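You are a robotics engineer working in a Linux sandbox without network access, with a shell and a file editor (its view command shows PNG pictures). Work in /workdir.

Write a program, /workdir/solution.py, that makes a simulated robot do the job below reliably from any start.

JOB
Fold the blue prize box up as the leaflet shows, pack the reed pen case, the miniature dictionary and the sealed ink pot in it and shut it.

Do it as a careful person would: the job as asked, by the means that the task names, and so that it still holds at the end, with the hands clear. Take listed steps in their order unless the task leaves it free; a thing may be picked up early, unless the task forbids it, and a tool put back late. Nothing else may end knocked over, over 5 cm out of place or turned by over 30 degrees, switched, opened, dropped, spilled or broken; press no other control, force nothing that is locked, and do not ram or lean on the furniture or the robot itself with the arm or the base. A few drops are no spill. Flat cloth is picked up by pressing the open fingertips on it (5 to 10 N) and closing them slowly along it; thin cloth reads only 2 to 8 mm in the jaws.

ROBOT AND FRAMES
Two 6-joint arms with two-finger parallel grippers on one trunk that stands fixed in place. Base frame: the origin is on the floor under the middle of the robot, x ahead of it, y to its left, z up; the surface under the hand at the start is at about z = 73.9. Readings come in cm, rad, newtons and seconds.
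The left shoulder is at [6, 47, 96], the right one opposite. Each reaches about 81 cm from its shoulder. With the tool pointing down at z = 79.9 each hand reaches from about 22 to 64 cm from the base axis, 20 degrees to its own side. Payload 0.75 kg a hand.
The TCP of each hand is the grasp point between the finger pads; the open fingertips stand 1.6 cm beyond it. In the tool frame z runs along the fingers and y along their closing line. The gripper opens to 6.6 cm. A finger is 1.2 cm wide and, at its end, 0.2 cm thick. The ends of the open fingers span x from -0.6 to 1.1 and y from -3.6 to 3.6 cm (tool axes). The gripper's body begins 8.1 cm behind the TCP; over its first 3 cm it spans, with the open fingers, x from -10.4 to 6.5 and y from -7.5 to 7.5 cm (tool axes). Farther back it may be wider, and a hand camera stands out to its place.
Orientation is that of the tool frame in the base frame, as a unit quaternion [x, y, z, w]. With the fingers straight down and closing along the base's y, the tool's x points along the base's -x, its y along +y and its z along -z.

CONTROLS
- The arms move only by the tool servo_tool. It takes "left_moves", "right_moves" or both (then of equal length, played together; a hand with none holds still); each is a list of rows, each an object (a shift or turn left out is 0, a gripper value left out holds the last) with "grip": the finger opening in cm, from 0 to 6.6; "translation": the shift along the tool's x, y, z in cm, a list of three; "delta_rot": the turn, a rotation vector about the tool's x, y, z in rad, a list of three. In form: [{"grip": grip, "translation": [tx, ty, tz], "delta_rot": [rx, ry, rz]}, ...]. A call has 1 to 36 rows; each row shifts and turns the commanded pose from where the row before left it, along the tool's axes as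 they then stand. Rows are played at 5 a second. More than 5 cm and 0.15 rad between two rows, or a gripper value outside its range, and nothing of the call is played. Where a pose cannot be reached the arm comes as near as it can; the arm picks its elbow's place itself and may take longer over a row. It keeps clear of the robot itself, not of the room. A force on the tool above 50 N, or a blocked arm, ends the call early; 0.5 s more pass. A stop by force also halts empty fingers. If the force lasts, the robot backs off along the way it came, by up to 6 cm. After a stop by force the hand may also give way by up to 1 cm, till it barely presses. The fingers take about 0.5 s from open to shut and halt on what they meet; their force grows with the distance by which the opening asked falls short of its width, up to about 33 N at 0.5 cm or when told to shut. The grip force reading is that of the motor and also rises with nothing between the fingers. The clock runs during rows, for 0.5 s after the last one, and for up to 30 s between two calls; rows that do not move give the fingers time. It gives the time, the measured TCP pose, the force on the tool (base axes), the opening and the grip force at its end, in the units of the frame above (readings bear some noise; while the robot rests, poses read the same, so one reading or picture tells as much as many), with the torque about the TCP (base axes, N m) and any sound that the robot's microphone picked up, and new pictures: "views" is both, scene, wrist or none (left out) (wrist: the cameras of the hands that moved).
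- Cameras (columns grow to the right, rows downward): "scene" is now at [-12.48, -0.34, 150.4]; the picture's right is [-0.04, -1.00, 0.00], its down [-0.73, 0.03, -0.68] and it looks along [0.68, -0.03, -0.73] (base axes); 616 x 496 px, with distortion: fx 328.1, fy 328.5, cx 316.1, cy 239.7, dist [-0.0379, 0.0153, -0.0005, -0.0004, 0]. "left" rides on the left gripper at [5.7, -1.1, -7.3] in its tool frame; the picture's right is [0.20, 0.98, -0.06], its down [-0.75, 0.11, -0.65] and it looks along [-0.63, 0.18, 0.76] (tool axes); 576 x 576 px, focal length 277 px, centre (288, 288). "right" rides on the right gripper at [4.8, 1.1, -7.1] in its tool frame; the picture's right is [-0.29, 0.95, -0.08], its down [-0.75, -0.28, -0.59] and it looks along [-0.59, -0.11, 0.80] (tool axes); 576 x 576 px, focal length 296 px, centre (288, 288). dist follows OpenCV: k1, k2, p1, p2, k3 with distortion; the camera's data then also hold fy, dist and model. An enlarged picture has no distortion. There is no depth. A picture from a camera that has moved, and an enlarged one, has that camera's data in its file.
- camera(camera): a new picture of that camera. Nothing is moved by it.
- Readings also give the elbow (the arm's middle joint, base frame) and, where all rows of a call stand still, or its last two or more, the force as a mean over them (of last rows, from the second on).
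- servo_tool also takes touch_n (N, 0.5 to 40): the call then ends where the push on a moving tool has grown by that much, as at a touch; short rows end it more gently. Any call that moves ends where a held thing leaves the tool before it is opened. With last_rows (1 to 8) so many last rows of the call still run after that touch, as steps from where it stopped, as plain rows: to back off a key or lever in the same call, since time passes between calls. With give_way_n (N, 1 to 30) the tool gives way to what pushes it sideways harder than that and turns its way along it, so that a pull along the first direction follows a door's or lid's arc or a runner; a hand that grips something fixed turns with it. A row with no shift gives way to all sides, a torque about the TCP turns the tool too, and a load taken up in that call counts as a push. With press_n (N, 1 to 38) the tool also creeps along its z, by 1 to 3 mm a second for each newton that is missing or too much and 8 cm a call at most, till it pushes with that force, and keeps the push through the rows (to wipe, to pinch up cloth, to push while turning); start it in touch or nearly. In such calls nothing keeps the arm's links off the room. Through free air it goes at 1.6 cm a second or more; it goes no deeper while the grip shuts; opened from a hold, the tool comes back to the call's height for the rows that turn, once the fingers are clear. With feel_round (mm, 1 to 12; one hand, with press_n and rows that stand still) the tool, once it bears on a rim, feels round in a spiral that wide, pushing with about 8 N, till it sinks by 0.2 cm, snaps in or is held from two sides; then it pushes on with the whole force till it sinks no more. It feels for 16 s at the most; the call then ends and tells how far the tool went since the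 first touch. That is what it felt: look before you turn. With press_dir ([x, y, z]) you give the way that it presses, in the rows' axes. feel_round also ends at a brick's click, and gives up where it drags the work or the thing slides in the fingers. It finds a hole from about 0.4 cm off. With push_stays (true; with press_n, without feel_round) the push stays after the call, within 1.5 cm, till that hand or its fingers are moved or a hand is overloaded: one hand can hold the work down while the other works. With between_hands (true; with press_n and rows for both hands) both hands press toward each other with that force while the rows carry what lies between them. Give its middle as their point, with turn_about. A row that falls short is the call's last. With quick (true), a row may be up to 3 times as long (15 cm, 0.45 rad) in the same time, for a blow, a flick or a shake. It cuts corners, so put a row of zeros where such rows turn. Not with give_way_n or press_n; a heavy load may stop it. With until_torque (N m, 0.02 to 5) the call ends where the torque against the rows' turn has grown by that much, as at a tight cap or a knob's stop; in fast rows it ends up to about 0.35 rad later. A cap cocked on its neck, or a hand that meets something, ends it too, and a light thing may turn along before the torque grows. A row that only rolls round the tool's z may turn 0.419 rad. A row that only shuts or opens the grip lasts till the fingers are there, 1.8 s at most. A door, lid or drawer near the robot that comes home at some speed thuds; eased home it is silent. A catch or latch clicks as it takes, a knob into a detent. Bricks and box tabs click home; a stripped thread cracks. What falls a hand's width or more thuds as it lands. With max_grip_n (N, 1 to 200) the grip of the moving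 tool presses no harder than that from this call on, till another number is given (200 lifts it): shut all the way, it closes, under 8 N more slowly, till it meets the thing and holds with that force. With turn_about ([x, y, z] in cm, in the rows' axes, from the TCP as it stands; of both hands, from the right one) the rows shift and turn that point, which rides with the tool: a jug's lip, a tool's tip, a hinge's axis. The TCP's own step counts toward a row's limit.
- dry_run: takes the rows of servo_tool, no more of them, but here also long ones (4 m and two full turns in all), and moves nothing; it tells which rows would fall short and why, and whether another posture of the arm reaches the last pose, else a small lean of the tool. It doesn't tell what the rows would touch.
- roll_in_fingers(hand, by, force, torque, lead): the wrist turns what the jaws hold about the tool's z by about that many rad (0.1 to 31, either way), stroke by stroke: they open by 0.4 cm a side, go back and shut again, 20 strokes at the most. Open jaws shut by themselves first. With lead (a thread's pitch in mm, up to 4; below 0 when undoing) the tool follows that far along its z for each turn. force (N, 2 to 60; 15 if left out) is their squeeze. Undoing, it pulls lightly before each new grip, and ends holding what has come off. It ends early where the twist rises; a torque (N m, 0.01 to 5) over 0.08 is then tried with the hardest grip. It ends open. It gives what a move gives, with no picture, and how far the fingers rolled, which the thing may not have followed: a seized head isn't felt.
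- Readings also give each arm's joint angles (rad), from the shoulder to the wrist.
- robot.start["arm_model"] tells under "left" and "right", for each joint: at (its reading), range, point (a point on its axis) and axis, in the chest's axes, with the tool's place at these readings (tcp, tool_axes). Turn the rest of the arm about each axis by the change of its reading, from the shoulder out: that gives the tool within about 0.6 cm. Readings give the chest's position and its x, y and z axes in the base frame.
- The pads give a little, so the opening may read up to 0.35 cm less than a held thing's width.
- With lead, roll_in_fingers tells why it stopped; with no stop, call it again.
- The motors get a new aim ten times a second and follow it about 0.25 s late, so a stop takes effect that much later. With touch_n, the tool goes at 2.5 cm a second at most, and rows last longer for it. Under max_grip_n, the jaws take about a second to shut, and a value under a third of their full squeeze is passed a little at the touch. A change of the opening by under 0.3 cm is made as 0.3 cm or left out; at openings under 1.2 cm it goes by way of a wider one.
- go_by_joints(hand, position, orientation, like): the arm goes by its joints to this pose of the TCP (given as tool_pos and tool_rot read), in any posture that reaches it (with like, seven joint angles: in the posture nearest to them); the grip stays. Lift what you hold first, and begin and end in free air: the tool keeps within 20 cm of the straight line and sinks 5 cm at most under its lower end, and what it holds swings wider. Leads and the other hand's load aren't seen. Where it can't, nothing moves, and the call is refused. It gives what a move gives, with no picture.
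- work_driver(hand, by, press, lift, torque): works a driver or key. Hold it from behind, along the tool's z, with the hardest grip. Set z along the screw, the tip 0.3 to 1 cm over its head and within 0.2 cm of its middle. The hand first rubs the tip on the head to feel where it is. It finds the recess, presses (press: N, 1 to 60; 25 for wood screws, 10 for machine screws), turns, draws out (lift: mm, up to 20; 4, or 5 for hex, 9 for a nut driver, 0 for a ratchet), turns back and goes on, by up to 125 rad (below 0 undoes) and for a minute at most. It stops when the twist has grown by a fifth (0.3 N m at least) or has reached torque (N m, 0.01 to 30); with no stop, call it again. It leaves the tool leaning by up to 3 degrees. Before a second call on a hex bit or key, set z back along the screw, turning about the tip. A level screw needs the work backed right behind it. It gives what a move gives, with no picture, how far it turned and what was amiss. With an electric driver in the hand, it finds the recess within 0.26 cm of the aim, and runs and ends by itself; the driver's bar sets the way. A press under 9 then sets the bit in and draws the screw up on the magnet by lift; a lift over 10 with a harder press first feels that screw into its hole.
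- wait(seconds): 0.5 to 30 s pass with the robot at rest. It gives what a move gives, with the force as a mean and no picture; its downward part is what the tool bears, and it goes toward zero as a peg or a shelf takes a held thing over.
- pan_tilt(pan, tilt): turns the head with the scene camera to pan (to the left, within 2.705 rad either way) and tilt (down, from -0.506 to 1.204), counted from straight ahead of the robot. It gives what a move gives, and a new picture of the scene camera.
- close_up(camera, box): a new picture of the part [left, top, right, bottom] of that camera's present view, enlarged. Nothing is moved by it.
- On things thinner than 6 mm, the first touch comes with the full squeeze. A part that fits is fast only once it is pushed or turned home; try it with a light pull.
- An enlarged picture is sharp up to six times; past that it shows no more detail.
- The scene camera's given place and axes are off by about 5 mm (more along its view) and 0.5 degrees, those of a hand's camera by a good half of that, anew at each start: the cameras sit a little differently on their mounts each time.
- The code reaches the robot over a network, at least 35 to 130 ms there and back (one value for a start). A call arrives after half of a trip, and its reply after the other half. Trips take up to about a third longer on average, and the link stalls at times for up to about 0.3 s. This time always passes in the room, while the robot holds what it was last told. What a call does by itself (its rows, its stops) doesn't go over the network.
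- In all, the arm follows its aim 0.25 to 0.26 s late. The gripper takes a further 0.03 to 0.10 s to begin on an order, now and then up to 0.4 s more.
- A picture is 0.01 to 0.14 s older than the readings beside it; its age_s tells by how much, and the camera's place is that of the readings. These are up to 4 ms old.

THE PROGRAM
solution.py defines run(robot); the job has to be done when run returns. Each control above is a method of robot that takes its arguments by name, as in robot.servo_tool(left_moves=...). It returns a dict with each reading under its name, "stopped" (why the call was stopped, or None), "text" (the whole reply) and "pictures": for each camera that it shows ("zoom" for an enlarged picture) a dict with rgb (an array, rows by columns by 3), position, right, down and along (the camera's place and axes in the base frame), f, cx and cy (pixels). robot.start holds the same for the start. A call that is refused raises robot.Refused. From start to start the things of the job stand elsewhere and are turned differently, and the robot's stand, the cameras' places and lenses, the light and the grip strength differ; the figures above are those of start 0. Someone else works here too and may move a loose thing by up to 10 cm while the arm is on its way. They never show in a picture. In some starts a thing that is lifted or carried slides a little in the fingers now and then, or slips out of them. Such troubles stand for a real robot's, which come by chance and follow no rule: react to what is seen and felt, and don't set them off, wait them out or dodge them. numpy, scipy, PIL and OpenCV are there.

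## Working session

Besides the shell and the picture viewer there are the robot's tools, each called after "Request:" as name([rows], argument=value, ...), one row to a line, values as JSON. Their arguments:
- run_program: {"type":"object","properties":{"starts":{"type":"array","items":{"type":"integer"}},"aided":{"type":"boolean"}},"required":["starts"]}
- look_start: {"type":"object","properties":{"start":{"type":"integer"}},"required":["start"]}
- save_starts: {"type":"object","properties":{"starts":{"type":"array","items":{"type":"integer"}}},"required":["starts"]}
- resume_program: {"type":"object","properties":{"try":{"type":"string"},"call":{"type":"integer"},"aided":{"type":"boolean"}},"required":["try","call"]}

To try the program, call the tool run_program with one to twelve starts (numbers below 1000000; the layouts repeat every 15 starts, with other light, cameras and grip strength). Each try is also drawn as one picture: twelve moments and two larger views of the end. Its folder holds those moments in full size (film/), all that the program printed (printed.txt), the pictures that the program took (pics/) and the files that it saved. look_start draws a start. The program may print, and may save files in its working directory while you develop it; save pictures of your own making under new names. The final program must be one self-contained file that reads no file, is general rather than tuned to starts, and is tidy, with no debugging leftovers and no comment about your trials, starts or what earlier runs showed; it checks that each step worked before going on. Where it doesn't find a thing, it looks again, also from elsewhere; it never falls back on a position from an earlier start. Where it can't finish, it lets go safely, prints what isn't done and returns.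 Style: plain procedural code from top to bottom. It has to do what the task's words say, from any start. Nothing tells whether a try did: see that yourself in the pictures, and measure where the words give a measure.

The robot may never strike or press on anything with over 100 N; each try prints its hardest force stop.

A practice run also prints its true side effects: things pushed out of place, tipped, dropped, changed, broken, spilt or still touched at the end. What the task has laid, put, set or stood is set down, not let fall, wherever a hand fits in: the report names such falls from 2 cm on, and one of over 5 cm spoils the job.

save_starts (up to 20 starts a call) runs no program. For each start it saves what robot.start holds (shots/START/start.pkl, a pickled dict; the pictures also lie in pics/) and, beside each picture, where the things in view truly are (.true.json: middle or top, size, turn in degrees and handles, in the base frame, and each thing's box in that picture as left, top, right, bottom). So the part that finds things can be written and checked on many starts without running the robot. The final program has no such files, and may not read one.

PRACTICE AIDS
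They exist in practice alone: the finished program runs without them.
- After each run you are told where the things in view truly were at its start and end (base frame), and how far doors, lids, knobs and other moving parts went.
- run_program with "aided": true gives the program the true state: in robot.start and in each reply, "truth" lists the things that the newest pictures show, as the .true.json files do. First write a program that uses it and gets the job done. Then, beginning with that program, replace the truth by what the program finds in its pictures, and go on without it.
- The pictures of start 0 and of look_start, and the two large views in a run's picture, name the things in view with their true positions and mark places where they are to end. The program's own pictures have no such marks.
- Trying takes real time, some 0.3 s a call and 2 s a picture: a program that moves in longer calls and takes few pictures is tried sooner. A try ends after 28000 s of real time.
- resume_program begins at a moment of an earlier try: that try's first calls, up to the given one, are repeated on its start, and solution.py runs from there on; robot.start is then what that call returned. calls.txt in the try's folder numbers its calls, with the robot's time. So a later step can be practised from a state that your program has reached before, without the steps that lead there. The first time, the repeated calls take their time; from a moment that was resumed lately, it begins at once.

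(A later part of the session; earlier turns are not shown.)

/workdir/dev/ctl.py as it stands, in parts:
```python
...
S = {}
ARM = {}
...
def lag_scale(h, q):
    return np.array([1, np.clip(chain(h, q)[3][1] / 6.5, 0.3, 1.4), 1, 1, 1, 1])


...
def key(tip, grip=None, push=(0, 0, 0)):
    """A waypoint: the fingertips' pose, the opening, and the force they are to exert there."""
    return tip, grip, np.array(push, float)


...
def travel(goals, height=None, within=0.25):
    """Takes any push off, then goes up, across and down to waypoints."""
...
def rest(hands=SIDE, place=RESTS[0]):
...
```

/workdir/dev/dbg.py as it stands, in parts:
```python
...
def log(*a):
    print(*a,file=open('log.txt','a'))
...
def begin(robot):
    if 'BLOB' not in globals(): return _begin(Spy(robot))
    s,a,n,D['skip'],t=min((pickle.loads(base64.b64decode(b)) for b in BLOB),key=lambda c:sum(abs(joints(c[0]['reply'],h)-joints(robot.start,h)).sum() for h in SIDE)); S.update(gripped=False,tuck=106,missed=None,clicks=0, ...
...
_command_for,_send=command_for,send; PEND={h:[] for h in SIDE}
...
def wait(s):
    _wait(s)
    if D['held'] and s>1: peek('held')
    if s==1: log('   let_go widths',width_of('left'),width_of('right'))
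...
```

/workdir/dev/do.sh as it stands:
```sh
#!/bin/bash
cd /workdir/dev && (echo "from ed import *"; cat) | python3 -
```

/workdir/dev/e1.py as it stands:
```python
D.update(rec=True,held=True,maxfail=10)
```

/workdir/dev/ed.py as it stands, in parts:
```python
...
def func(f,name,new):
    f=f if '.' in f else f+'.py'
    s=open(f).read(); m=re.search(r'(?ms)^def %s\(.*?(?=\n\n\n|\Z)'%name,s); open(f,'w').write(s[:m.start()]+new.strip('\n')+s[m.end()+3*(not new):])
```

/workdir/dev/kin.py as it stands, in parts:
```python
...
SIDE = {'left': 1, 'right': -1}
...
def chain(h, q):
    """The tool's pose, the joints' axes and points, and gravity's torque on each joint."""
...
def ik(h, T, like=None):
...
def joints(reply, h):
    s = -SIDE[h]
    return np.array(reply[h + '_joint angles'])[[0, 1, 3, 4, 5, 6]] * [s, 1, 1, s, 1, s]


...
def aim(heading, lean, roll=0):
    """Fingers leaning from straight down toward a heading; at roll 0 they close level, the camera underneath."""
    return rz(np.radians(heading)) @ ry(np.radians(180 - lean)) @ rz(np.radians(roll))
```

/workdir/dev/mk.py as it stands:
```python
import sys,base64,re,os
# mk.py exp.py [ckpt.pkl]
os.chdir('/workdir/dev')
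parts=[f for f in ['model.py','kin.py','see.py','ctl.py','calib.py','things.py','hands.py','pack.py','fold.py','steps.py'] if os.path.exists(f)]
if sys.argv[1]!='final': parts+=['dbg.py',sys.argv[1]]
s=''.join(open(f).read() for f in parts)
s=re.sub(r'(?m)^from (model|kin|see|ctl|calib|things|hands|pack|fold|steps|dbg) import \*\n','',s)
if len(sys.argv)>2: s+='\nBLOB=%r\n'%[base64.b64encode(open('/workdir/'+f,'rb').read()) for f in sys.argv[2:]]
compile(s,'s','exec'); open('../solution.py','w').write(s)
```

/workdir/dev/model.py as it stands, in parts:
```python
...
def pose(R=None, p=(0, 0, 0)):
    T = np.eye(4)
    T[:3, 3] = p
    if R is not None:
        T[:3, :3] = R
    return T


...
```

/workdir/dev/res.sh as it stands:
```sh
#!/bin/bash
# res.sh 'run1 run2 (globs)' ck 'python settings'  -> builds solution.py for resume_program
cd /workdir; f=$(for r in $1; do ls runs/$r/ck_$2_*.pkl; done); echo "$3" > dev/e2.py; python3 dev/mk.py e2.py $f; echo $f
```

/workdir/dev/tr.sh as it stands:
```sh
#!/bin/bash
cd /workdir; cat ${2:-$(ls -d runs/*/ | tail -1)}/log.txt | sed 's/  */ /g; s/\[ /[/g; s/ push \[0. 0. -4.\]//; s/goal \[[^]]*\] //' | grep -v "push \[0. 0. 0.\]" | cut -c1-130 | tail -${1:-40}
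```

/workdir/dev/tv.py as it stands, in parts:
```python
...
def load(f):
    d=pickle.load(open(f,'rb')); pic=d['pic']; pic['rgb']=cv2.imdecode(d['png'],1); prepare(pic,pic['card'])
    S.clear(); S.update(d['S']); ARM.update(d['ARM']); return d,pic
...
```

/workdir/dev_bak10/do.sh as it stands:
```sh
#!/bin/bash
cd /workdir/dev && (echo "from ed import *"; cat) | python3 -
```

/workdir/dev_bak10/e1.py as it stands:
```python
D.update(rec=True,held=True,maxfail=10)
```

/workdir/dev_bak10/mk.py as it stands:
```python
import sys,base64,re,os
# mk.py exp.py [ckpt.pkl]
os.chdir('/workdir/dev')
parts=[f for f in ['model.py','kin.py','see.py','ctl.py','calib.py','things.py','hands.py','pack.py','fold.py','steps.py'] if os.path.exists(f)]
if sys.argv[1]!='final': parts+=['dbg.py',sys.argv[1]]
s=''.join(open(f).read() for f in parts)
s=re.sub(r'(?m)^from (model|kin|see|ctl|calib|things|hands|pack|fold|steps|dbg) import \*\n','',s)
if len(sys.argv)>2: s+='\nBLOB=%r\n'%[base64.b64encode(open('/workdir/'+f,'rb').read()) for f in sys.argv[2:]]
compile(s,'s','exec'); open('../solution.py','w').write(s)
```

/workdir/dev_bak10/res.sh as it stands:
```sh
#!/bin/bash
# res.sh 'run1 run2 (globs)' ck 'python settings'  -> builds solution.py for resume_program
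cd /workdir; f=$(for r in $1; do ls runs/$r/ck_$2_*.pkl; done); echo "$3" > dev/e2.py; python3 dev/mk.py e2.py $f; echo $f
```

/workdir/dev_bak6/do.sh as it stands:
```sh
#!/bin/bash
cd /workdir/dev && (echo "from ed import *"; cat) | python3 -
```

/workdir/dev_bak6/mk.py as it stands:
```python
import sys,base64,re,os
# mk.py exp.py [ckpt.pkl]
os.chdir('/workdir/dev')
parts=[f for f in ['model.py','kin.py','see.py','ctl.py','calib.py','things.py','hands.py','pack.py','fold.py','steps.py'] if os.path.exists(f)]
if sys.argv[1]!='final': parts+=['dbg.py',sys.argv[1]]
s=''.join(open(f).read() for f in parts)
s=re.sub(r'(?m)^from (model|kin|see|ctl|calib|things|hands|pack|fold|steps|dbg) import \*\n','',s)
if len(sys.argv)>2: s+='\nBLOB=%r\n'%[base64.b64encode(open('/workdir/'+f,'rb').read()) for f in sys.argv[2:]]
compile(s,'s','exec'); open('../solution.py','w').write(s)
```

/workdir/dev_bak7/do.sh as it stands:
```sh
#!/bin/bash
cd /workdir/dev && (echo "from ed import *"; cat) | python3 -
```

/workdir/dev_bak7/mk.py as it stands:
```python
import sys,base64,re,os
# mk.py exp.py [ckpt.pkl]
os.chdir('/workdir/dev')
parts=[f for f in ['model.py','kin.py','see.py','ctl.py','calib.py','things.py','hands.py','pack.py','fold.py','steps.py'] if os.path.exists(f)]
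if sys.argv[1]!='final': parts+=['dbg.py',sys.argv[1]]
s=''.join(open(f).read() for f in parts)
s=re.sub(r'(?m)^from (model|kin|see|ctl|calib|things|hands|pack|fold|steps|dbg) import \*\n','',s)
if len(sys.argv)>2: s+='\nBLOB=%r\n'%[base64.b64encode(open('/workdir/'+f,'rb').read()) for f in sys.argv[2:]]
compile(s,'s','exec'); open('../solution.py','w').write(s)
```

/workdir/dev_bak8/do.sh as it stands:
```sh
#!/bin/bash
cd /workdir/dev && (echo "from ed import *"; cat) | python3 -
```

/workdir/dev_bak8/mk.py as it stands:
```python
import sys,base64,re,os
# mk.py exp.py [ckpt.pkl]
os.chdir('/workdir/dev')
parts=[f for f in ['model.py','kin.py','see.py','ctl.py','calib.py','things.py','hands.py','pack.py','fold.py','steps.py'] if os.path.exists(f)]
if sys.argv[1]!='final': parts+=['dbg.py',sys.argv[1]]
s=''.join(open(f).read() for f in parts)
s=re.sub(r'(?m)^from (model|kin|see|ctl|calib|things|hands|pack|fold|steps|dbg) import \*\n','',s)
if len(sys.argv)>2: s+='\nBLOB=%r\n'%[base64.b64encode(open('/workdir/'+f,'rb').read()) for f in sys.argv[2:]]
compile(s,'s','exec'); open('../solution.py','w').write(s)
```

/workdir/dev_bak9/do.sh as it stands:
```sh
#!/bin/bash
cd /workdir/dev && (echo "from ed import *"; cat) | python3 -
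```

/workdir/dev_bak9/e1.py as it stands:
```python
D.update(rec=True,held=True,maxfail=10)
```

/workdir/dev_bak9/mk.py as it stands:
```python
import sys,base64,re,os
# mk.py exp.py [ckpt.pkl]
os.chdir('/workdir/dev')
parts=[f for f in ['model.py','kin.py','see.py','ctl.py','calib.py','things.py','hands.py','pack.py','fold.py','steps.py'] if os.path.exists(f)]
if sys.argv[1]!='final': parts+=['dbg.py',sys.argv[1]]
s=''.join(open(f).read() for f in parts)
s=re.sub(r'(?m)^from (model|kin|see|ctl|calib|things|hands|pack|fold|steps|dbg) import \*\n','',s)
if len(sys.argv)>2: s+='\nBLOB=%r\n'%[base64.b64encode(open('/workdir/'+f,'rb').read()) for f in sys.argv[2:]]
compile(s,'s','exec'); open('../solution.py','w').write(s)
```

```bash
cd /workdir
cat > dev/e4.py <<'E'
def run(robot):
    begin(robot); h='right'
    def sync(h=h):
        T=ARM[h]['command']
        S['reply']=robot.go_by_joints(hand=h,position=T[:3,3].tolist(),orientation=Rot.from_matrix(T[:3,:3]).as_quat().tolist(),like=S['reply'][h+'_joint angles'])
    rest(); sync(); sync('left'); travel({h:key(pose(aim(0,14),(44,-8,90)),3)},within=9); C=ARM[h]['command'].copy()
    def res():
        q=joints(S['reply'],h); return np.degrees(ik(h,ARM[h]['command'],q)-q)
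    def to(*zs,**o): _send({h:[(pose(None,z*Z)@C,3) for z in zs]},**o); return res()
    def m(t):
        r=[to(2,4,3,2,1,0),to(-2,-4,-3,-2,-1,0),to(2,4,3,2,1,0),to(-2,-4,-3,-2,-1,0)]; print(t,'mid',np.mean(r,0),'band',(r[0]+r[2]-r[1]-r[3])/4)
    def stop(g,s):
        T=ARM[g]['command'].copy(); b=res(); p=S['reply'][h+'_tool_pos']; print('  before',b)
        try: _send({g:[(pose(None,z*s*Z)@T,3) for z in (1,2,3,2,1,0,-1,-2,-1,0)]},touch_n=.5); print('no stop')
        except RuntimeError as e: print('  ',[l for l in S['reply']['text'].split('\n') if not l.startswith(('left','right','chest','head','time'))],p,S['reply'][h+'_tool_pos']); wait(1); print('  ',S['reply'][h+'_tool_pos'],S['reply'][h+'_wrist_force'])
    m('base')
    stop(h,-1);m('own stop down');sync()
    to(2,4,3,2,1,0);stop(h,1);m('own stop up');sync()
    to(-2,-4,-3,-2,-1,0);stop('left',1);m('left stop, right lifted');sync()
    to(2,4,3,2,1,0);stop('left',-1);m('left stop, right lowered');sync()
    z=0
    while S['reply'][h+'_wrist_force'][2]<16 and z>-19: z-=1 if z>-12 else .5; to(z)
    stop('left',1); to(z+4,z+7,z+10,0); m('left stop, right pressing');sync();m('base')
E
python3 dev/mk.py e4.py
```

```text
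(no output)
```

Request:
run_program(starts=[103], aided=true)

```text
start 103: the program ran to its end; ended at 105 s after 70 calls; force stops 0; side effects: none; picture: runs/133_start103/film.png
truly, at the start (base frame, cm): blue prize box middle [37.5, -15.6, 75.0], turned -1.0 degrees; reed pen case middle [50.6, 20.1, 76.0], turned -26.0 degrees; blue prize box inside top [37.5, -15.4, 75.2], turned -1.0 degrees; miniature dictionary middle [44.6, -38.6, 76.2], turned -111.0 degrees; sealed ink pot middle [32.5, -35.3, 76.7], turned -62.0 degrees; blue prize box left lid wing middle [28.0, 2.0, 75.0], turned to 0.0 degrees (shut 90.0, open 0.0); blue prize box left back ear middle [26.9, -6.6, 75.0], turned to 0.0 degrees (shut 90.0, open 0.0); blue prize box lid middle [37.8, 1.6, 75.0], turned to -0.0 degrees (shut 90.0, open 0.0); blue prize box back wall middle [37.7, -6.7, 75.0], turned to -0.0 degrees (shut 90.0, open 0.0); blue prize box lid flap middle [37.9, 9.4, 75.0], turned to 0.0 degrees (shut 90.0, open 0.0); blue prize box left side middle [26.7, -15.4, 75.0], turned to 0.0 degrees (shut 90.0, open 0.0); blue prize box right lid wing middle [47.6, 1.7, 75.0], turned to 0.0 degrees (shut 90.0, open 0.0); blue prize box inner wall middle [37.3, -29.3, 75.0], turned to 0.0 degrees (shut 90.0, open 0.0); blue prize box right back ear middle [48.5, -7.0, 75.0], turned to 0.0 degrees (shut 90.0, open 0.0); blue prize box wall top middle [37.3, -26.9, 75.0], turned to -0.0 degrees (shut 90.0, open 0.0); blue prize box front wall middle [37.4, -24.4, 75.0], turned to -0.0 degrees (shut 90.0, open 0.0)
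truly, at the end (base frame, cm): blue prize box middle [37.8, -15.3, 75.0], turned -1.0 degrees; reed pen case middle [50.6, 20.1, 76.0], turned -26.0 degrees; blue prize box inside top [37.8, -15.2, 75.2], turned -1.0 degrees; miniature dictionary middle [44.6, -38.6, 76.2], turned -111.0 degrees; sealed ink pot middle [32.5, -35.3, 76.7], turned -62.0 degrees; blue prize box right back ear middle [48.7, -6.7, 75.0], turned to 0.0 degrees (shut 90.0, open 0.0); blue prize box back wall middle [37.9, -6.5, 75.0], turned to -0.0 degrees (shut 90.0, open 0.0); blue prize box right side middle [48.6, -15.5, 75.0], turned to 0.0 degrees (shut 90.0, open 0.0); blue prize box right lid wing middle [47.8, 1.9, 75.0], turned to 0.0 degrees (shut 90.0, open 0.0); blue prize box lid middle [38.0, 1.8, 75.0], turned to 0.0 degrees (shut 90.0, open 0.0); blue prize box left back ear middle [27.1, -6.4, 75.0], turned to 0.0 degrees (shut 90.0, open 0.0); blue prize box right front ear middle [48.5, -24.5, 75.0], turned to -0.0 degrees (shut 90.0, open 0.0); blue prize box front wall middle [37.7, -24.2, 75.0], turned to 0.0 degrees (shut 90.0, open 0.0); blue prize box left side middle [27.0, -15.2, 75.0], turned to 0.0 degrees (shut 90.0, open 0.0); blue prize box left lid wing middle [28.2, 2.2, 75.0], turned to 0.0 degrees (shut 90.0, open 0.0); blue prize box lid flap middle [38.1, 9.6, 75.1], turned to -0.0 degrees (shut 90.0, open 0.0)
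truly, parts that move: blue prize box left lid wing turns from 90 (shut) to 0 (open) degrees: 0 at the start, 0 to 0 on the way, 0 at the end; blue prize box left back ear turns from 90 (shut) to 0 (open) degrees: 0 at the start, 0 to 0 on the way, 0 at the end; blue prize box lid turns from 90 (shut) to 0 (open) degrees: -0 at the start, -0 to 0.1 on the way, 0 at the end; blue prize box back wall turns from 90 (shut) to 0 (open) degrees: -0 at the start, -0 to -0 on the way, -0 at the end; blue prize box lid flap turns from 90 (shut) to 0 (open) degrees: 0 at the start, 0 to 0 on the way, -0 at the end; blue prize box left side turns from 90 (shut) to 0 (open) degrees: 0 at the start, 0 to 0 on the way, 0 at the end; blue prize box right lid wing turns from 90 (shut) to 0 (open) degrees: 0 at the start, 0 to 0 on the way, 0 at the end; blue prize box inner wall turns from 90 (shut) to 0 (open) degrees: 0 at the start, 0 to 0 on the way, 0 at the end
base mid [ 0.15 -1.81 -0.17 -0.19 -0.22  0.26] band [ 0.03  0.73  0.47 -0.14 -0.39  0.23]
  before [ 0.12 -2.69 -0.64 -0.05  0.22  0.08]
   ["stopped in row 1 (right hand): the force on the tool changed by as much as was asked; the commanded pose now lies on the row's line, as far along as the tool got"] [43.64, -8.26, 88.54] [43.7, -8.14, 88.39]
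   [43.68, -8.11, 88.06] [2.2, 2.2, 0.2]
own stop down mid [ 0.03  0.22 -1.12 -0.22  1.32 -0.17] band [ 0.03  0.62  0.47 -0.17 -0.33  0.14]
  before [ 0.   -0.45  0.27 -0.17 -0.58  0.08]
   ["stopped in row 1 (right hand): the force on the tool changed by as much as was asked; the commanded pose now lies on the row's line, as far along as the tool got"] [43.74, -7.85, 91.09] [43.67, -8.01, 91.06]
   [43.57, -8.11, 91.08] [-4.5, -4.6, -1.7]
own stop up mid [ 0.   -0.98  0.54 -0.08 -0.48  0.27] band [ 0.    0.47  0.53 -0.09 -0.39  0.07]
  before [ 0.   -2.4  -1.05 -0.05  0.28  0.2 ]
   ["stopped in row 1 (left hand): the force on the tool changed by as much as was asked; the commanded pose now lies on the row's line, as far along as the tool got"] [43.46, -8.26, 88.61] [43.41, -8.22, 88.6]
   [43.41, -8.22, 88.6] [-1.6, 0.5, 0.0]
left stop, right lifted mid [ 0.   -0.72  0.07  0.24 -0.09  0.1 ] band [ 0.    0.5   0.4  -0.11 -0.34  0.16]
  before [ 0.   -0.97  0.04 -0.05 -0.29 -0.03]
   ["stopped in row 1 (left hand): the force on the tool changed by as much as was asked; the commanded pose now lies on the row's line, as far along as the tool got"] [43.74, -7.91, 90.47] [43.74, -7.92, 90.52]
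   [43.74, -7.92, 90.52] [-4.8, -6.0, -1.3]
left stop, right lowered mid [ 0.   -0.85 -0.04  0.18 -0.01 -0.2 ] band [ 0.    0.63  0.66 -0.17 -0.46  0.14]
  before [-0.11  1.06  0.18 -0.08 -0.8   0.17]
   ["stopped in row 1 (left hand): the force on the tool changed by as much as was asked; the commanded pose now lies on the row's line, as far along as the tool got"] [43.97, -7.63, 76.97] [44.01, -7.61, 77.0]
   [44.01, -7.61, 77.0] [0.4, 0.7, 4.8]
left stop, right pressing mid [-0.05 -0.72 -0.16  0.01 -0.01 -0.09] band [ 0.    0.42  0.43 -0.11 -0.29  0.11]
base mid [-0.11 -1.86 -0.49 -0.14  0.11  0.04] band [ 0.    0.57  0.5  -0.14 -0.34  0.16]
```

```bash
cd /workdir && cat runs/*/printed.txt | grep -i "stopped in" | sed 's/.*stopped in row [0-9]* //; s/[0-9.]\+/N/g' | cut -c1-330 | sort | uniq -c | sort -rn | head; grep -n "stopped in" runs/109_start87/log.txt | cut -c1-420
```

```text
     28 (right hand): the force on the tool passed its limit at N N (the readings are from after the stop); the commanded pose is now the measured one
     13 (left hand): the force on the tool passed its limit at N N (the readings are from after the stop); the commanded pose is now the measured one
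     12 (right hand): the held thing left the tool; the commanded pose is now the measured one
      3 (left hand): the force on the tool changed by as much as was asked; the commanded pose now lies on the row's line, as far along as the tool got"] [N, -N, N] [N, -N, N]
      2 (right hand): the force on the tool changed by as much as was asked; the commanded pose now lies on the row's line, as far along as the tool got"] [N, -N, N] [N, -N, N]
      1 (left hand): the arm was blocked; the commanded pose is now the measured one
      1 (left hand): the arm was blocked (hand on something outside); the commanded pose is now the measured one
41:   [136 222s] stopped in row 1 (right hand): the force on the tool passed its limit at 50 N (the readings are from after the
42:   ERROR start_fold far stopped in row 1 (right hand): the force on the tool passed its limit at 50 N (the readings are from after the stop); the commanded pose is now the measured one
168:   [516 1045s] stopped in row 12 (right hand): the held thing left the tool; the commanded pose is now the measured one
```

```bash
cd /workdir
cat > /tmp/a.py <<'E'
import sys,glob,pickle,re
sys.path.insert(0,'dev')
from steps import *
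np.set_printoptions(precision=2,suppress=True,linewidth=200)
R=[]
for d in sorted(glob.glob('runs/109_*')+glob.glob('runs/123_*')+glob.glob('runs/10[0-7]_*')+glob.glob('runs/09*')+glob.glob('runs/08*')+glob.glob('runs/078*')):
    try: L=open(d+'/log.txt').read()
    except: continue
    if '== 1 ' not in L or '== 28' not in L: continue
    seen=set()
    for f in sorted(glob.glob(d+'/s_*.pkl')):
        n=int(f.split('/s_')[-1].split('_')[0]); r=pickle.load(open(f,'rb'))
        for h in SIDE:
            st=[int(m) for m in re.findall(r'\[(\d+) \d+s\] stopped in row \d+ \('+h,L)]; so=[int(m) for m in re.findall(r'\[(\d+) \d+s\] stopped in row \d+ \(',L)]
            last=max([0]+[k for k in so if k<n]); state=0 if not last else 1 if last in st else 2
            a=r['ARM'][h]; q=joints(r['S']['reply'],h); k=(h,tuple(a['q'].round(4)))
            if k in seen or a['push'].any() or a['goal'][2,3]<r['S']['box'][2,3]+4.5: continue
            seen.add(k)
            R.append(dict(d=d,n=n,h=h,state=state,q=q,way=a['way'],run=a['run'],lead=np.degrees(ik(h,a['command'],q)-q),err=np.degrees(a['q']-q),tau=chain(h,q)[3],load=a['load'] is not None,trim=a['trim']))
pickle.dump(R,open('/tmp/lag.pkl','wb')); print(len(R),len({r['d'] for r in R}))
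for j in (1,2):
  for st in (0,1,2):
    for w in (1,-1):
        o=''
        for lo,hi in ((-9,2.5),(2.5,4),(4,5.5),(5.5,7),(7,8.5),(8.5,20)):
            v=[r['lead'][j] for r in R if r['state']==st and r['way'][j]==w and r['run'][j]>.03 and lo<r['tau'][1]<=hi]
            o+=' | %3d %5.2f %4.2f'%(len(v),np.mean(v or [0]),np.std(v or [0]))
        print(j,st,'%2d'%w,o)
E
python3 /tmp/a.py
```

```text
1384 23
1 0  1  |   0  0.00 0.00 |  29  1.01 0.37 | 107  0.84 0.30 | 183  0.68 0.31 | 134  0.56 0.40 |   0  0.00 0.00
1 0 -1  | 114 -0.53 0.30 |   4 -1.13 0.12 | 366 -1.09 0.26 |  23 -1.60 0.46 |  16 -2.18 0.45 |   0  0.00 0.00
1 1  1  |   0  0.00 0.00 |   8  1.10 0.21 |  44  0.90 0.30 |  46  0.75 0.30 |  19  0.63 0.39 |   0  0.00 0.00
1 1 -1  |  12 -0.45 0.41 |   0  0.00 0.00 |  43 -0.93 0.37 |   6 -1.49 0.34 |  12 -2.11 0.72 |   0  0.00 0.00
1 2  1  |   0  0.00 0.00 |   8  0.93 0.47 |  37  1.05 0.40 |  40  0.82 0.32 |  24  0.60 0.36 |   0  0.00 0.00
1 2 -1  |  11 -0.31 0.26 |   0  0.00 0.00 |  46 -0.99 0.30 |   1 -0.72 0.00 |  10 -1.70 0.36 |   0  0.00 0.00
2 0  1  | 100  0.13 0.31 |  33  0.49 0.29 | 404  0.37 0.35 |  42  0.49 0.37 |  11  0.56 0.55 |   0  0.00 0.00
2 0 -1  |  13 -0.62 0.26 |   0  0.00 0.00 |  44 -0.56 0.34 | 141 -0.34 0.40 | 142 -0.33 0.63 |   0  0.00 0.00
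2 1  1  |  12 -0.05 0.22 |   8  0.30 0.28 |  60  0.14 0.25 |  25  0.33 0.44 |   7  0.82 0.49 |   0  0.00 0.00
2 1 -1  |   0  0.00 0.00 |   0  0.00 0.00 |  20 -0.63 0.41 |  22 -0.56 0.38 |  27 -0.43 0.50 |   0  0.00 0.00
2 2  1  |  12  0.09 0.34 |   8  0.30 0.07 |  66  0.27 0.31 |  15  0.29 0.33 |   5  0.29 0.08 |   0  0.00 0.00
2 2 -1  |   0  0.00 0.00 |   0  0.00 0.00 |   9 -0.57 0.38 |  22 -0.48 0.25 |  30 -0.47 0.42 |   0  0.00 0.00
```

```bash
cd /workdir && cat > /tmp/b.py <<'E'
import pickle,numpy as np
R=pickle.load(open('/tmp/lag.pkl','rb'))
np.set_printoptions(precision=2,suppress=True,linewidth=200)
for j in range(6):
  for w in (1,-1):
    rs=[r for r in R if r['way'][j]==w and r['run'][j]>.03 and r['state']==0]
    G=sorted({(r['d'],r['h']) for r in rs}); t=np.array([r['tau'][j if j else 1] for r in rs]); y=np.array([r['lead'][j] for r in rs])
    A=np.c_[[[(r['d'],r['h'])==g for g in G] for r in rs],t-t.mean(),[r['load'] for r in rs]].astype(float)
    x=np.linalg.lstsq(A,y,rcond=None)[0]
    print(j,w,len(rs),'tau %.2f+-%.2f mean %.2f sd_run %.2f slope %.3f load %.2f resid %.2f | err %.2f %.2f'%(t.mean(),t.std(),x[:-2].mean(),x[:-2].std(),x[-2],x[-1],(A@x-y).std(),np.mean([r['err'][j] for r in rs]),np.std([r['err'][j] for r in rs])))
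for w in (1,-1):
  print([ '%.2f %.2f'%(np.mean(v),np.std(v)) for lo,hi in ((-9,2.5),(2.5,4),(4,5.5),(5.5,7),(7,8.5)) for v in [[r['err'][1] for r in R if r['way'][1]==w and r['run'][1]>.03 and lo<r['tau'][1]<=hi] or [0]]])
E
python3 /tmp/b.py
```

```text
0 1 480 tau 5.42+-1.61 mean -0.01 sd_run 0.17 slope 0.110 load -0.10 resid 0.24 | err -0.05 0.34
0 -1 501 tau 5.03+-1.56 mean -0.16 sd_run 0.17 slope -0.006 load 0.07 resid 0.19 | err -0.00 0.22
1 1 453 tau 6.18+-1.35 mean 0.73 sd_run 0.24 slope -0.118 load 0.07 resid 0.24 | err -0.01 0.40
1 -1 523 tau 4.37+-1.28 mean -1.01 sd_run 0.18 slope -0.238 load -0.43 resid 0.21 | err -0.00 0.26
2 1 590 tau 2.87+-0.27 mean 0.31 sd_run 0.22 slope -0.313 load 0.45 resid 0.25 | err -0.06 0.29
2 -1 340 tau 3.06+-0.27 mean -0.46 sd_run 0.33 slope 0.271 load -0.04 resid 0.37 | err -0.00 0.43
3 1 380 tau -0.04+-0.12 mean 0.52 sd_run 0.59 slope -1.239 load -0.01 resid 0.34 | err -0.02 0.47
3 -1 452 tau 0.04+-0.12 mean 0.21 sd_run 0.38 slope -0.165 load -0.28 resid 0.38 | err 0.08 0.48
4 1 307 tau 0.02+-0.05 mean 0.18 sd_run 0.25 slope 1.429 load -0.32 resid 0.29 | err -0.00 0.34
4 -1 587 tau 0.05+-0.11 mean -0.29 sd_run 0.22 slope 0.284 load -0.26 resid 0.29 | err 0.10 0.32
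5 1 470 tau 0.00+-0.00 mean -0.05 sd_run 0.51 slope -0.000 load -0.42 resid 0.42 | err -0.17 0.58
5 -1 478 tau -0.00+-0.00 mean -0.39 sd_run 0.37 slope 0.000 load 0.37 resid 0.40 | err 0.08 0.46
['0.00 0.00', '0.45 0.40', '0.21 0.32', '-0.03 0.30', '-0.27 0.39']
['0.01 0.31', '0.15 0.18', '0.01 0.25', '-0.15 0.28', '-0.30 0.36']
```

```bash
cd /workdir
dev/do.sh <<'E'
func('ctl','lag_scale','''def lag_of(h, q, way):
    """How far each joint trails its command; at the shoulder that changes with the load of the arm's weight."""
    return ARM[h]['lag'][way, range(6)] + np.radians([0, 0.06 * way[1] - 0.18, 0, 0, 0, 0]) * (chain(h, q)[3][1] - 6.5)
''')
sub('ctl',"lead = arm['lag'][way, range(6)] * lag_scale(h, q) + arm['trim']","lead = lag_of(h, q, way) + arm['trim']")
sub('ctl',"+= learn / lag_scale(h, arm['q'])","+= learn")
sub('ctl',"[0.17, 0.5, 0.6, 0.17, 0.1, 0.2], [-0.17, -1.3, -0.2, -0.17, -0.3, -0.2]","[0.17, 0.7, 0.35, 0.17, 0.15, 0.2], [-0.17, -1.5, -0.4, -0.17, -0.3, -0.2]")
sub('pack',"- S['box'][2, 3])]) + 2.1","- S['box'][2, 3])]) + 2.8")
E
grep -n "lag" dev/*.py | grep -v "^dev/e" | cut -c1-170; cat > /tmp/b.py <<'E'
import pickle,numpy as np
R=pickle.load(open('/tmp/lag.pkl','rb'))
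for name in('old','new'):
  for gain in (.35,.2):
    E=[];L={}
    for r in R:
        w=r['way'][1]
        if r['run'][1]<.03: continue
        l=L.setdefault((r['d'],r['h']),{1:.5,-1:-1.3} if name=='old' else {1:.7,-1:-1.5}); t=r['tau'][1]
        s=np.clip(t/6.5,.3,1.4) if name=='old' else 1
        e=r['lead'][1]-(l[w]*s+(name=='new')*(.06*w-.18)*(t-6.5)); l[w]+=gain*np.clip(e,-.57,.57)/s; E.append((w,t,e))
    E=np.array(E); print(name,gain,[ '%.2f %.2f %.2f'%(v.mean(),v.std(),abs(v).max()) for w in (1,-1) for lo,hi in((0,5.5),(5.5,9)) for v in [E[(E[:,0]==w)&(E[:,1]>lo)&(E[:,1]<=hi),2]]])
E
python3 /tmp/b.py
```

```text
dev/ctl.py:17:                      lag=np.radians([[0] * 6, [0.17, 0.7, 0.35, 0.17, 0.15, 0.2], [-0.17, -1.5, -0.4, -0.17, -0.3, -0.2]]),
dev/ctl.py:29:def lag_of(h, q, way):
dev/ctl.py:31:    return ARM[h]['lag'][way, range(6)] + np.radians([0, 0.06 * way[1] - 0.18, 0, 0, 0, 0]) * (chain(h, q)[3][1] - 6.5)
dev/ctl.py:59:    lead = lag_of(h, q, way) + arm['trim']
dev/ctl.py:124:    """In free air: learns the joints' lag and works the rest of the error off."""
dev/ctl.py:132:                arm['lag'][arm['way'], range(6)] += learn
old 0.35 ['0.33 0.35 1.40', '-0.10 0.37 1.35', '-0.01 0.24 0.98', '-0.38 0.47 1.52']
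old 0.2 ['0.38 0.35 1.49', '-0.05 0.35 1.23', '-0.02 0.24 0.85', '-0.37 0.42 1.43']
new 0.35 ['-0.01 0.31 0.95', '0.01 0.27 1.13', '0.01 0.23 0.91', '-0.25 0.40 1.17']
new 0.2 ['-0.00 0.31 0.88', '0.01 0.28 0.97', '0.01 0.24 0.84', '-0.25 0.41 1.22']
```

```bash
cd /workdir && grep -n "SQUEEZES\|STARTS" dev/fold.py | cut -c1-150; dev/do.sh <<'E'
sub('fold',"""STARTS = {  # from crease to edge, place along the crease, the hand's heading, span, press, roll
    'near': (4.32, -4.8, 90, 5.6, 28, 32),
    'far': (4.32, -4.8, 90, 5.6, 30, 32),
    'top': (4.79, 0, 0, 6.2, 28, 42)}
SQUEEZES = (20, 14, 22, 11)
""","""STARTS = {  # from crease to edge, place along the crease, the hand's heading, span, press, roll, squeezes to try in turn
    'near': (4.32, -4.8, 90, 5.6, 28, 32, (20, 14, 22, 11)),
    'far': (4.32, -4.8, 90, 5.6, 30, 32, (20, 14, 22, 11)),
    'top': (4.79, 0, 0, 6.2, 28, 42, (11, 20, 14, 22))}
""")
sub('fold',"span, press, roll) = 'right'","span, press, roll, squeezes) = 'right'")
sub('fold',"""    S['tries'][name] += 1
    squeeze = SQUEEZES[(S['tries'][name] - 1) % len(SQUEEZES)]
""","""    squeeze = squeezes[S['tries'][name] % len(squeezes)]
    S['tries'][name] += 1
""")
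E
dev/res.sh "125_start105 123_start102 116_start95" 17 "D.update(rec=True,held=True,maxfail=3,steps=2,trace=lambda n:1)"
```

```text
5:STARTS = {  # from crease to edge, place along the crease, the hand's heading, span, press, roll
9:SQUEEZES = (20, 14, 22, 11)
99:    h, (length, along, heading, span, press, roll) = 'right', STARTS[name]
117:    squeeze = SQUEEZES[(S['tries'][name] - 1) % len(SQUEEZES)]
144:    C, length = crease_frame(name, -3.2), STARTS[name][0]
runs/125_start105/ck_17_262.pkl runs/123_start102/ck_17_272.pkl runs/116_start95/ck_17_332.pkl
```

Request:
resume_program(try="125_start105", call=262, aided=true)

```text
start 105: the program ran to its end; ended at 620 s after 56 calls; force stops 0; side effects: prize front is still touched; prize inner is still touched; picture: runs/134_start105/film.png
truly, at the start (base frame, cm): blue prize box middle [42.5, -12.3, 74.0], turned 2.0 degrees; reed pen case middle [42.8, 24.4, 75.0], turned -2.0 degrees; blue prize box inside top [42.5, -12.2, 74.2], turned 2.0 degrees; miniature dictionary middle [56.5, -37.8, 75.1], turned -62.0 degrees; sealed ink pot middle [36.2, -35.0, 75.5], turned -133.0 degrees; blue prize box inner wall middle [43.0, -26.1, 74.0], turned to 0.0 degrees (shut 90.0, open 0.0); blue prize box wall top middle [42.9, -23.6, 74.0], turned to -0.0 degrees (shut 90.0, open 0.0); blue prize box left front ear middle [32.0, -21.7, 74.0], turned to -0.0 degrees (shut 90.0, open 0.0); blue prize box front wall middle [42.8, -21.2, 74.0], turned to -0.0 degrees (shut 90.0, open 0.0); blue prize box left back ear middle [31.4, -3.9, 74.0], turned to 0.0 degrees (shut 90.0, open 0.0); blue prize box left lid wing middle [32.1, 4.7, 74.0], turned to 0.0 degrees (shut 90.0, open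 0.0); blue prize box left side middle [31.7, -12.7, 74.0], turned to 0.0 degrees (shut 90.0, open 0.0); blue prize box right front ear middle [53.6, -21.0, 74.0], turned to -0.0 degrees (shut 90.0, open 0.0); blue prize box back wall middle [42.2, -3.5, 74.0], turned to -0.0 degrees (shut 90.0, open 0.0); blue prize box lid middle [41.9, 4.8, 74.0], turned to -0.0 degrees (shut 90.0, open 0.0); blue prize box lid flap middle [41.7, 12.6, 74.0], turned to 0.0 degrees (shut 90.0, open 0.0)
truly, at the end (base frame, cm): blue prize box middle [38.4, -6.4, 74.0], turned -2.0 degrees; reed pen case middle [43.2, 30.2, 75.0], turned -1.0 degrees; blue prize box inside top [38.4, -6.2, 74.2], turned -2.0 degrees; miniature dictionary middle [56.5, -37.8, 75.1], turned -62.0 degrees; sealed ink pot middle [40.2, -38.0, 75.5], turned 179.0 degrees; blue prize box right front ear middle [44.1, -12.9, 76.2], turned to 89.6 degrees (shut 90.0, open 0.0); blue prize box wall top middle [38.2, -12.7, 78.4], turned to 81.9 degrees (shut 90.0, open 0.0); blue prize box inner wall middle [38.2, -12.4, 76.3], turned to 98.6 degrees (shut 90.0, open 0.0); blue prize box front wall middle [38.1, -13.0, 76.2], turned to 89.5 degrees (shut 90.0, open 0.0); blue prize box right side middle [47.1, -6.7, 76.2], turned to 88.9 degrees (shut 90.0, open 0.0); blue prize box lid flap middle [39.1, 13.4, 86.8], turned to 0.0 degrees (shut 90.0, open 0.0); blue prize box left front ear middle [32.2, -12.5, 76.2], turned to 89.5 degrees (shut 90.0, open 0.0); blue prize box right back ear middle [44.9, -0.2, 76.2], turned to 87.3 degrees (shut 90.0, open 0.0); blue prize box left side middle [29.7, -6.1, 76.2], turned to 88.8 degrees (shut 90.0, open 0.0); blue prize box back wall middle [38.7, 1.8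, 75.5], turned to 43.9 degrees (shut 90.0, open 0.0); blue prize box lid middle [38.9, 7.8, 81.3], turned to 0.6 degrees (shut 90.0, open 0.0)
truly, parts that move: blue prize box inner wall turns from 90 (shut) to 0 (open) degrees: 0 at the start, 0 to 124.3 on the way, 98.6 at the end; blue prize box wall top turns from 90 (shut) to 0 (open) degrees: -0 at the start, -0 to 84.1 on the way, 81.9 at the end; blue prize box left front ear turns from 90 (shut) to 0 (open) degrees: -0 at the start, -0 to 90.2 on the way, 89.5 at the end; blue prize box front wall turns from 90 (shut) to 0 (open) degrees: -0 at the start, -0 to 90.8 on the way, 89.5 at the end; blue prize box left back ear turns from 90 (shut) to 0 (open) degrees: 0 at the start, 0 to 86.8 on the way, 86.3 at the end; blue prize box left lid wing turns from 90 (shut) to 0 (open) degrees: 0 at the start, 0 to 0 on the way, 0 at the end; blue prize box left side turns from 90 (shut) to 0 (open) degrees: 0 at the start, 0 to 88.9 on the way, 88.8 at the end; blue prize box right front ear turns from 90 (shut) to 0 (open) degrees: -0 at the start, -0 to 90.2 on the way, 89.6 at the end
```

```bash
cd /workdir && dev/tr.sh 70
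```

```text
== 18 roll_front #262 t480 real 0
 #265 right at [5.24 -5.76 3.59] push [-0. 0. -3.6] F [-6.3, -1.6, 7.6] w 4.71 2.2
 #266 right at [5.26 -5.86 2.34] F [-8.2, -6.0, 13.9] w 1.98 9.3
 #267 right at [5.23 -6.12 2.23] F [-3.5, -0.3, 1.9] w 1.43 15.5
 #268 right at [5.1 -6.25 1.64] F [0.3, 0.6, 6.1] w 1.12 20.3
 #270 right at [5.35 -6.91 1.48] F [-7.7, -11.4, 6.0] w 0.83 20.0
 look #271 d0.5 s0.71 (39.6 -3.9 0.1) far=88 far_be=87 far_fe=90 front=91 inner=120 near=88 near_be=87 near_fe=90 top=59 
 #275 left at [-5.71 -5.55 4.27] push [0. -0.9 -9. ] F [0.9, -5.3, 15.4] w 2.13 3.2
 #276 right at [5.07 -6.49 1.44] F [10.2, 8.1, -1.6] w 0.83 20.2
 CHECK 277 {'left slab': -0.3}
 #277 left at [-5.7 -5.56 4.27] push [0. -3.1 -31. ] F [7.8, -15.6, 29.5] w 2.08 9.6
 #278 right at [5.06 -6.49 1.44] F [7.7, 8.5, -3.4] w 0.86 9.2
 [279 522s] heard: click, click
 #279 right at [5.06 -6.48 1.46] F [-1.2, 0.3, 0.3] w 1.38 0.0
 held #281 inner=96 top=84 [38.6, -4.5] -1.0 
 #282 left at [-5.74 -5.65 4.25] push [0. -0.9 -9. ] F [-2.8, 8.0, -0.6] w 2.0 0.1
 #284 right at [5.06 -6.48 1.46] F [-1.6, -0.1, -0.1] w 6.6 0.0
 look #286 d0.2 s0.68 (39.5 -4.1 0.5) EST near 83/89
== 19 raise_back #286 t542 real 66
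 look #288 d0.0 s0.80 (39.5 -4.1 0.5) 
 look #290 d0.0 s0.80 (39.5 -4.1 0.5) 
 look #294 d0.2 s0.76 (39.4 -12.8 0.3) 
 look #297 d0.0 s0.72 (39.4 -12.9 0.2) 
 CHECK 298 {'left low': -0.3}
 #298 left at [-2.73 8.99 0.45] push [0. 0. -22.] F [9.4, -13.0, 21.5] w 0.0 15.1
 look #299 d0.0 s0.72 (39.4 -12.9 0.2) 
 CHECK 300 {'hands': -0.1}
 held #302 back=34 [38.3, -12.2] -1.0 35
 CHECK 304 {'left low': -0.3}
 #305 right at [3.9 -6.53 2.53] push [0. 0. -12.] F [0.7, 3.2, 17.2] w 0.86 19.3
 look #306 d0.1 s0.80 (39.2 -12.9 0.2) back=12 inner=98 
 #312 right at [3.62 -6.82 2.1 ] push [0. 0. -12.] F [2.9, 1.4, 12.1] w 0.88 20.2
 held #315 far_be=89 lid=8 top=82 [38.4, -6.3] -2.0 2
 look #318 d0.5 s0.80 (39.3 -5.8 -1.4) back=44 far_be=87 lid=1 
```

```bash
cd /workdir && rm -rf dev_bak11 && cp -r dev dev_bak11 && python3 dev/mk.py e1.py
```

```text
(no output)
```

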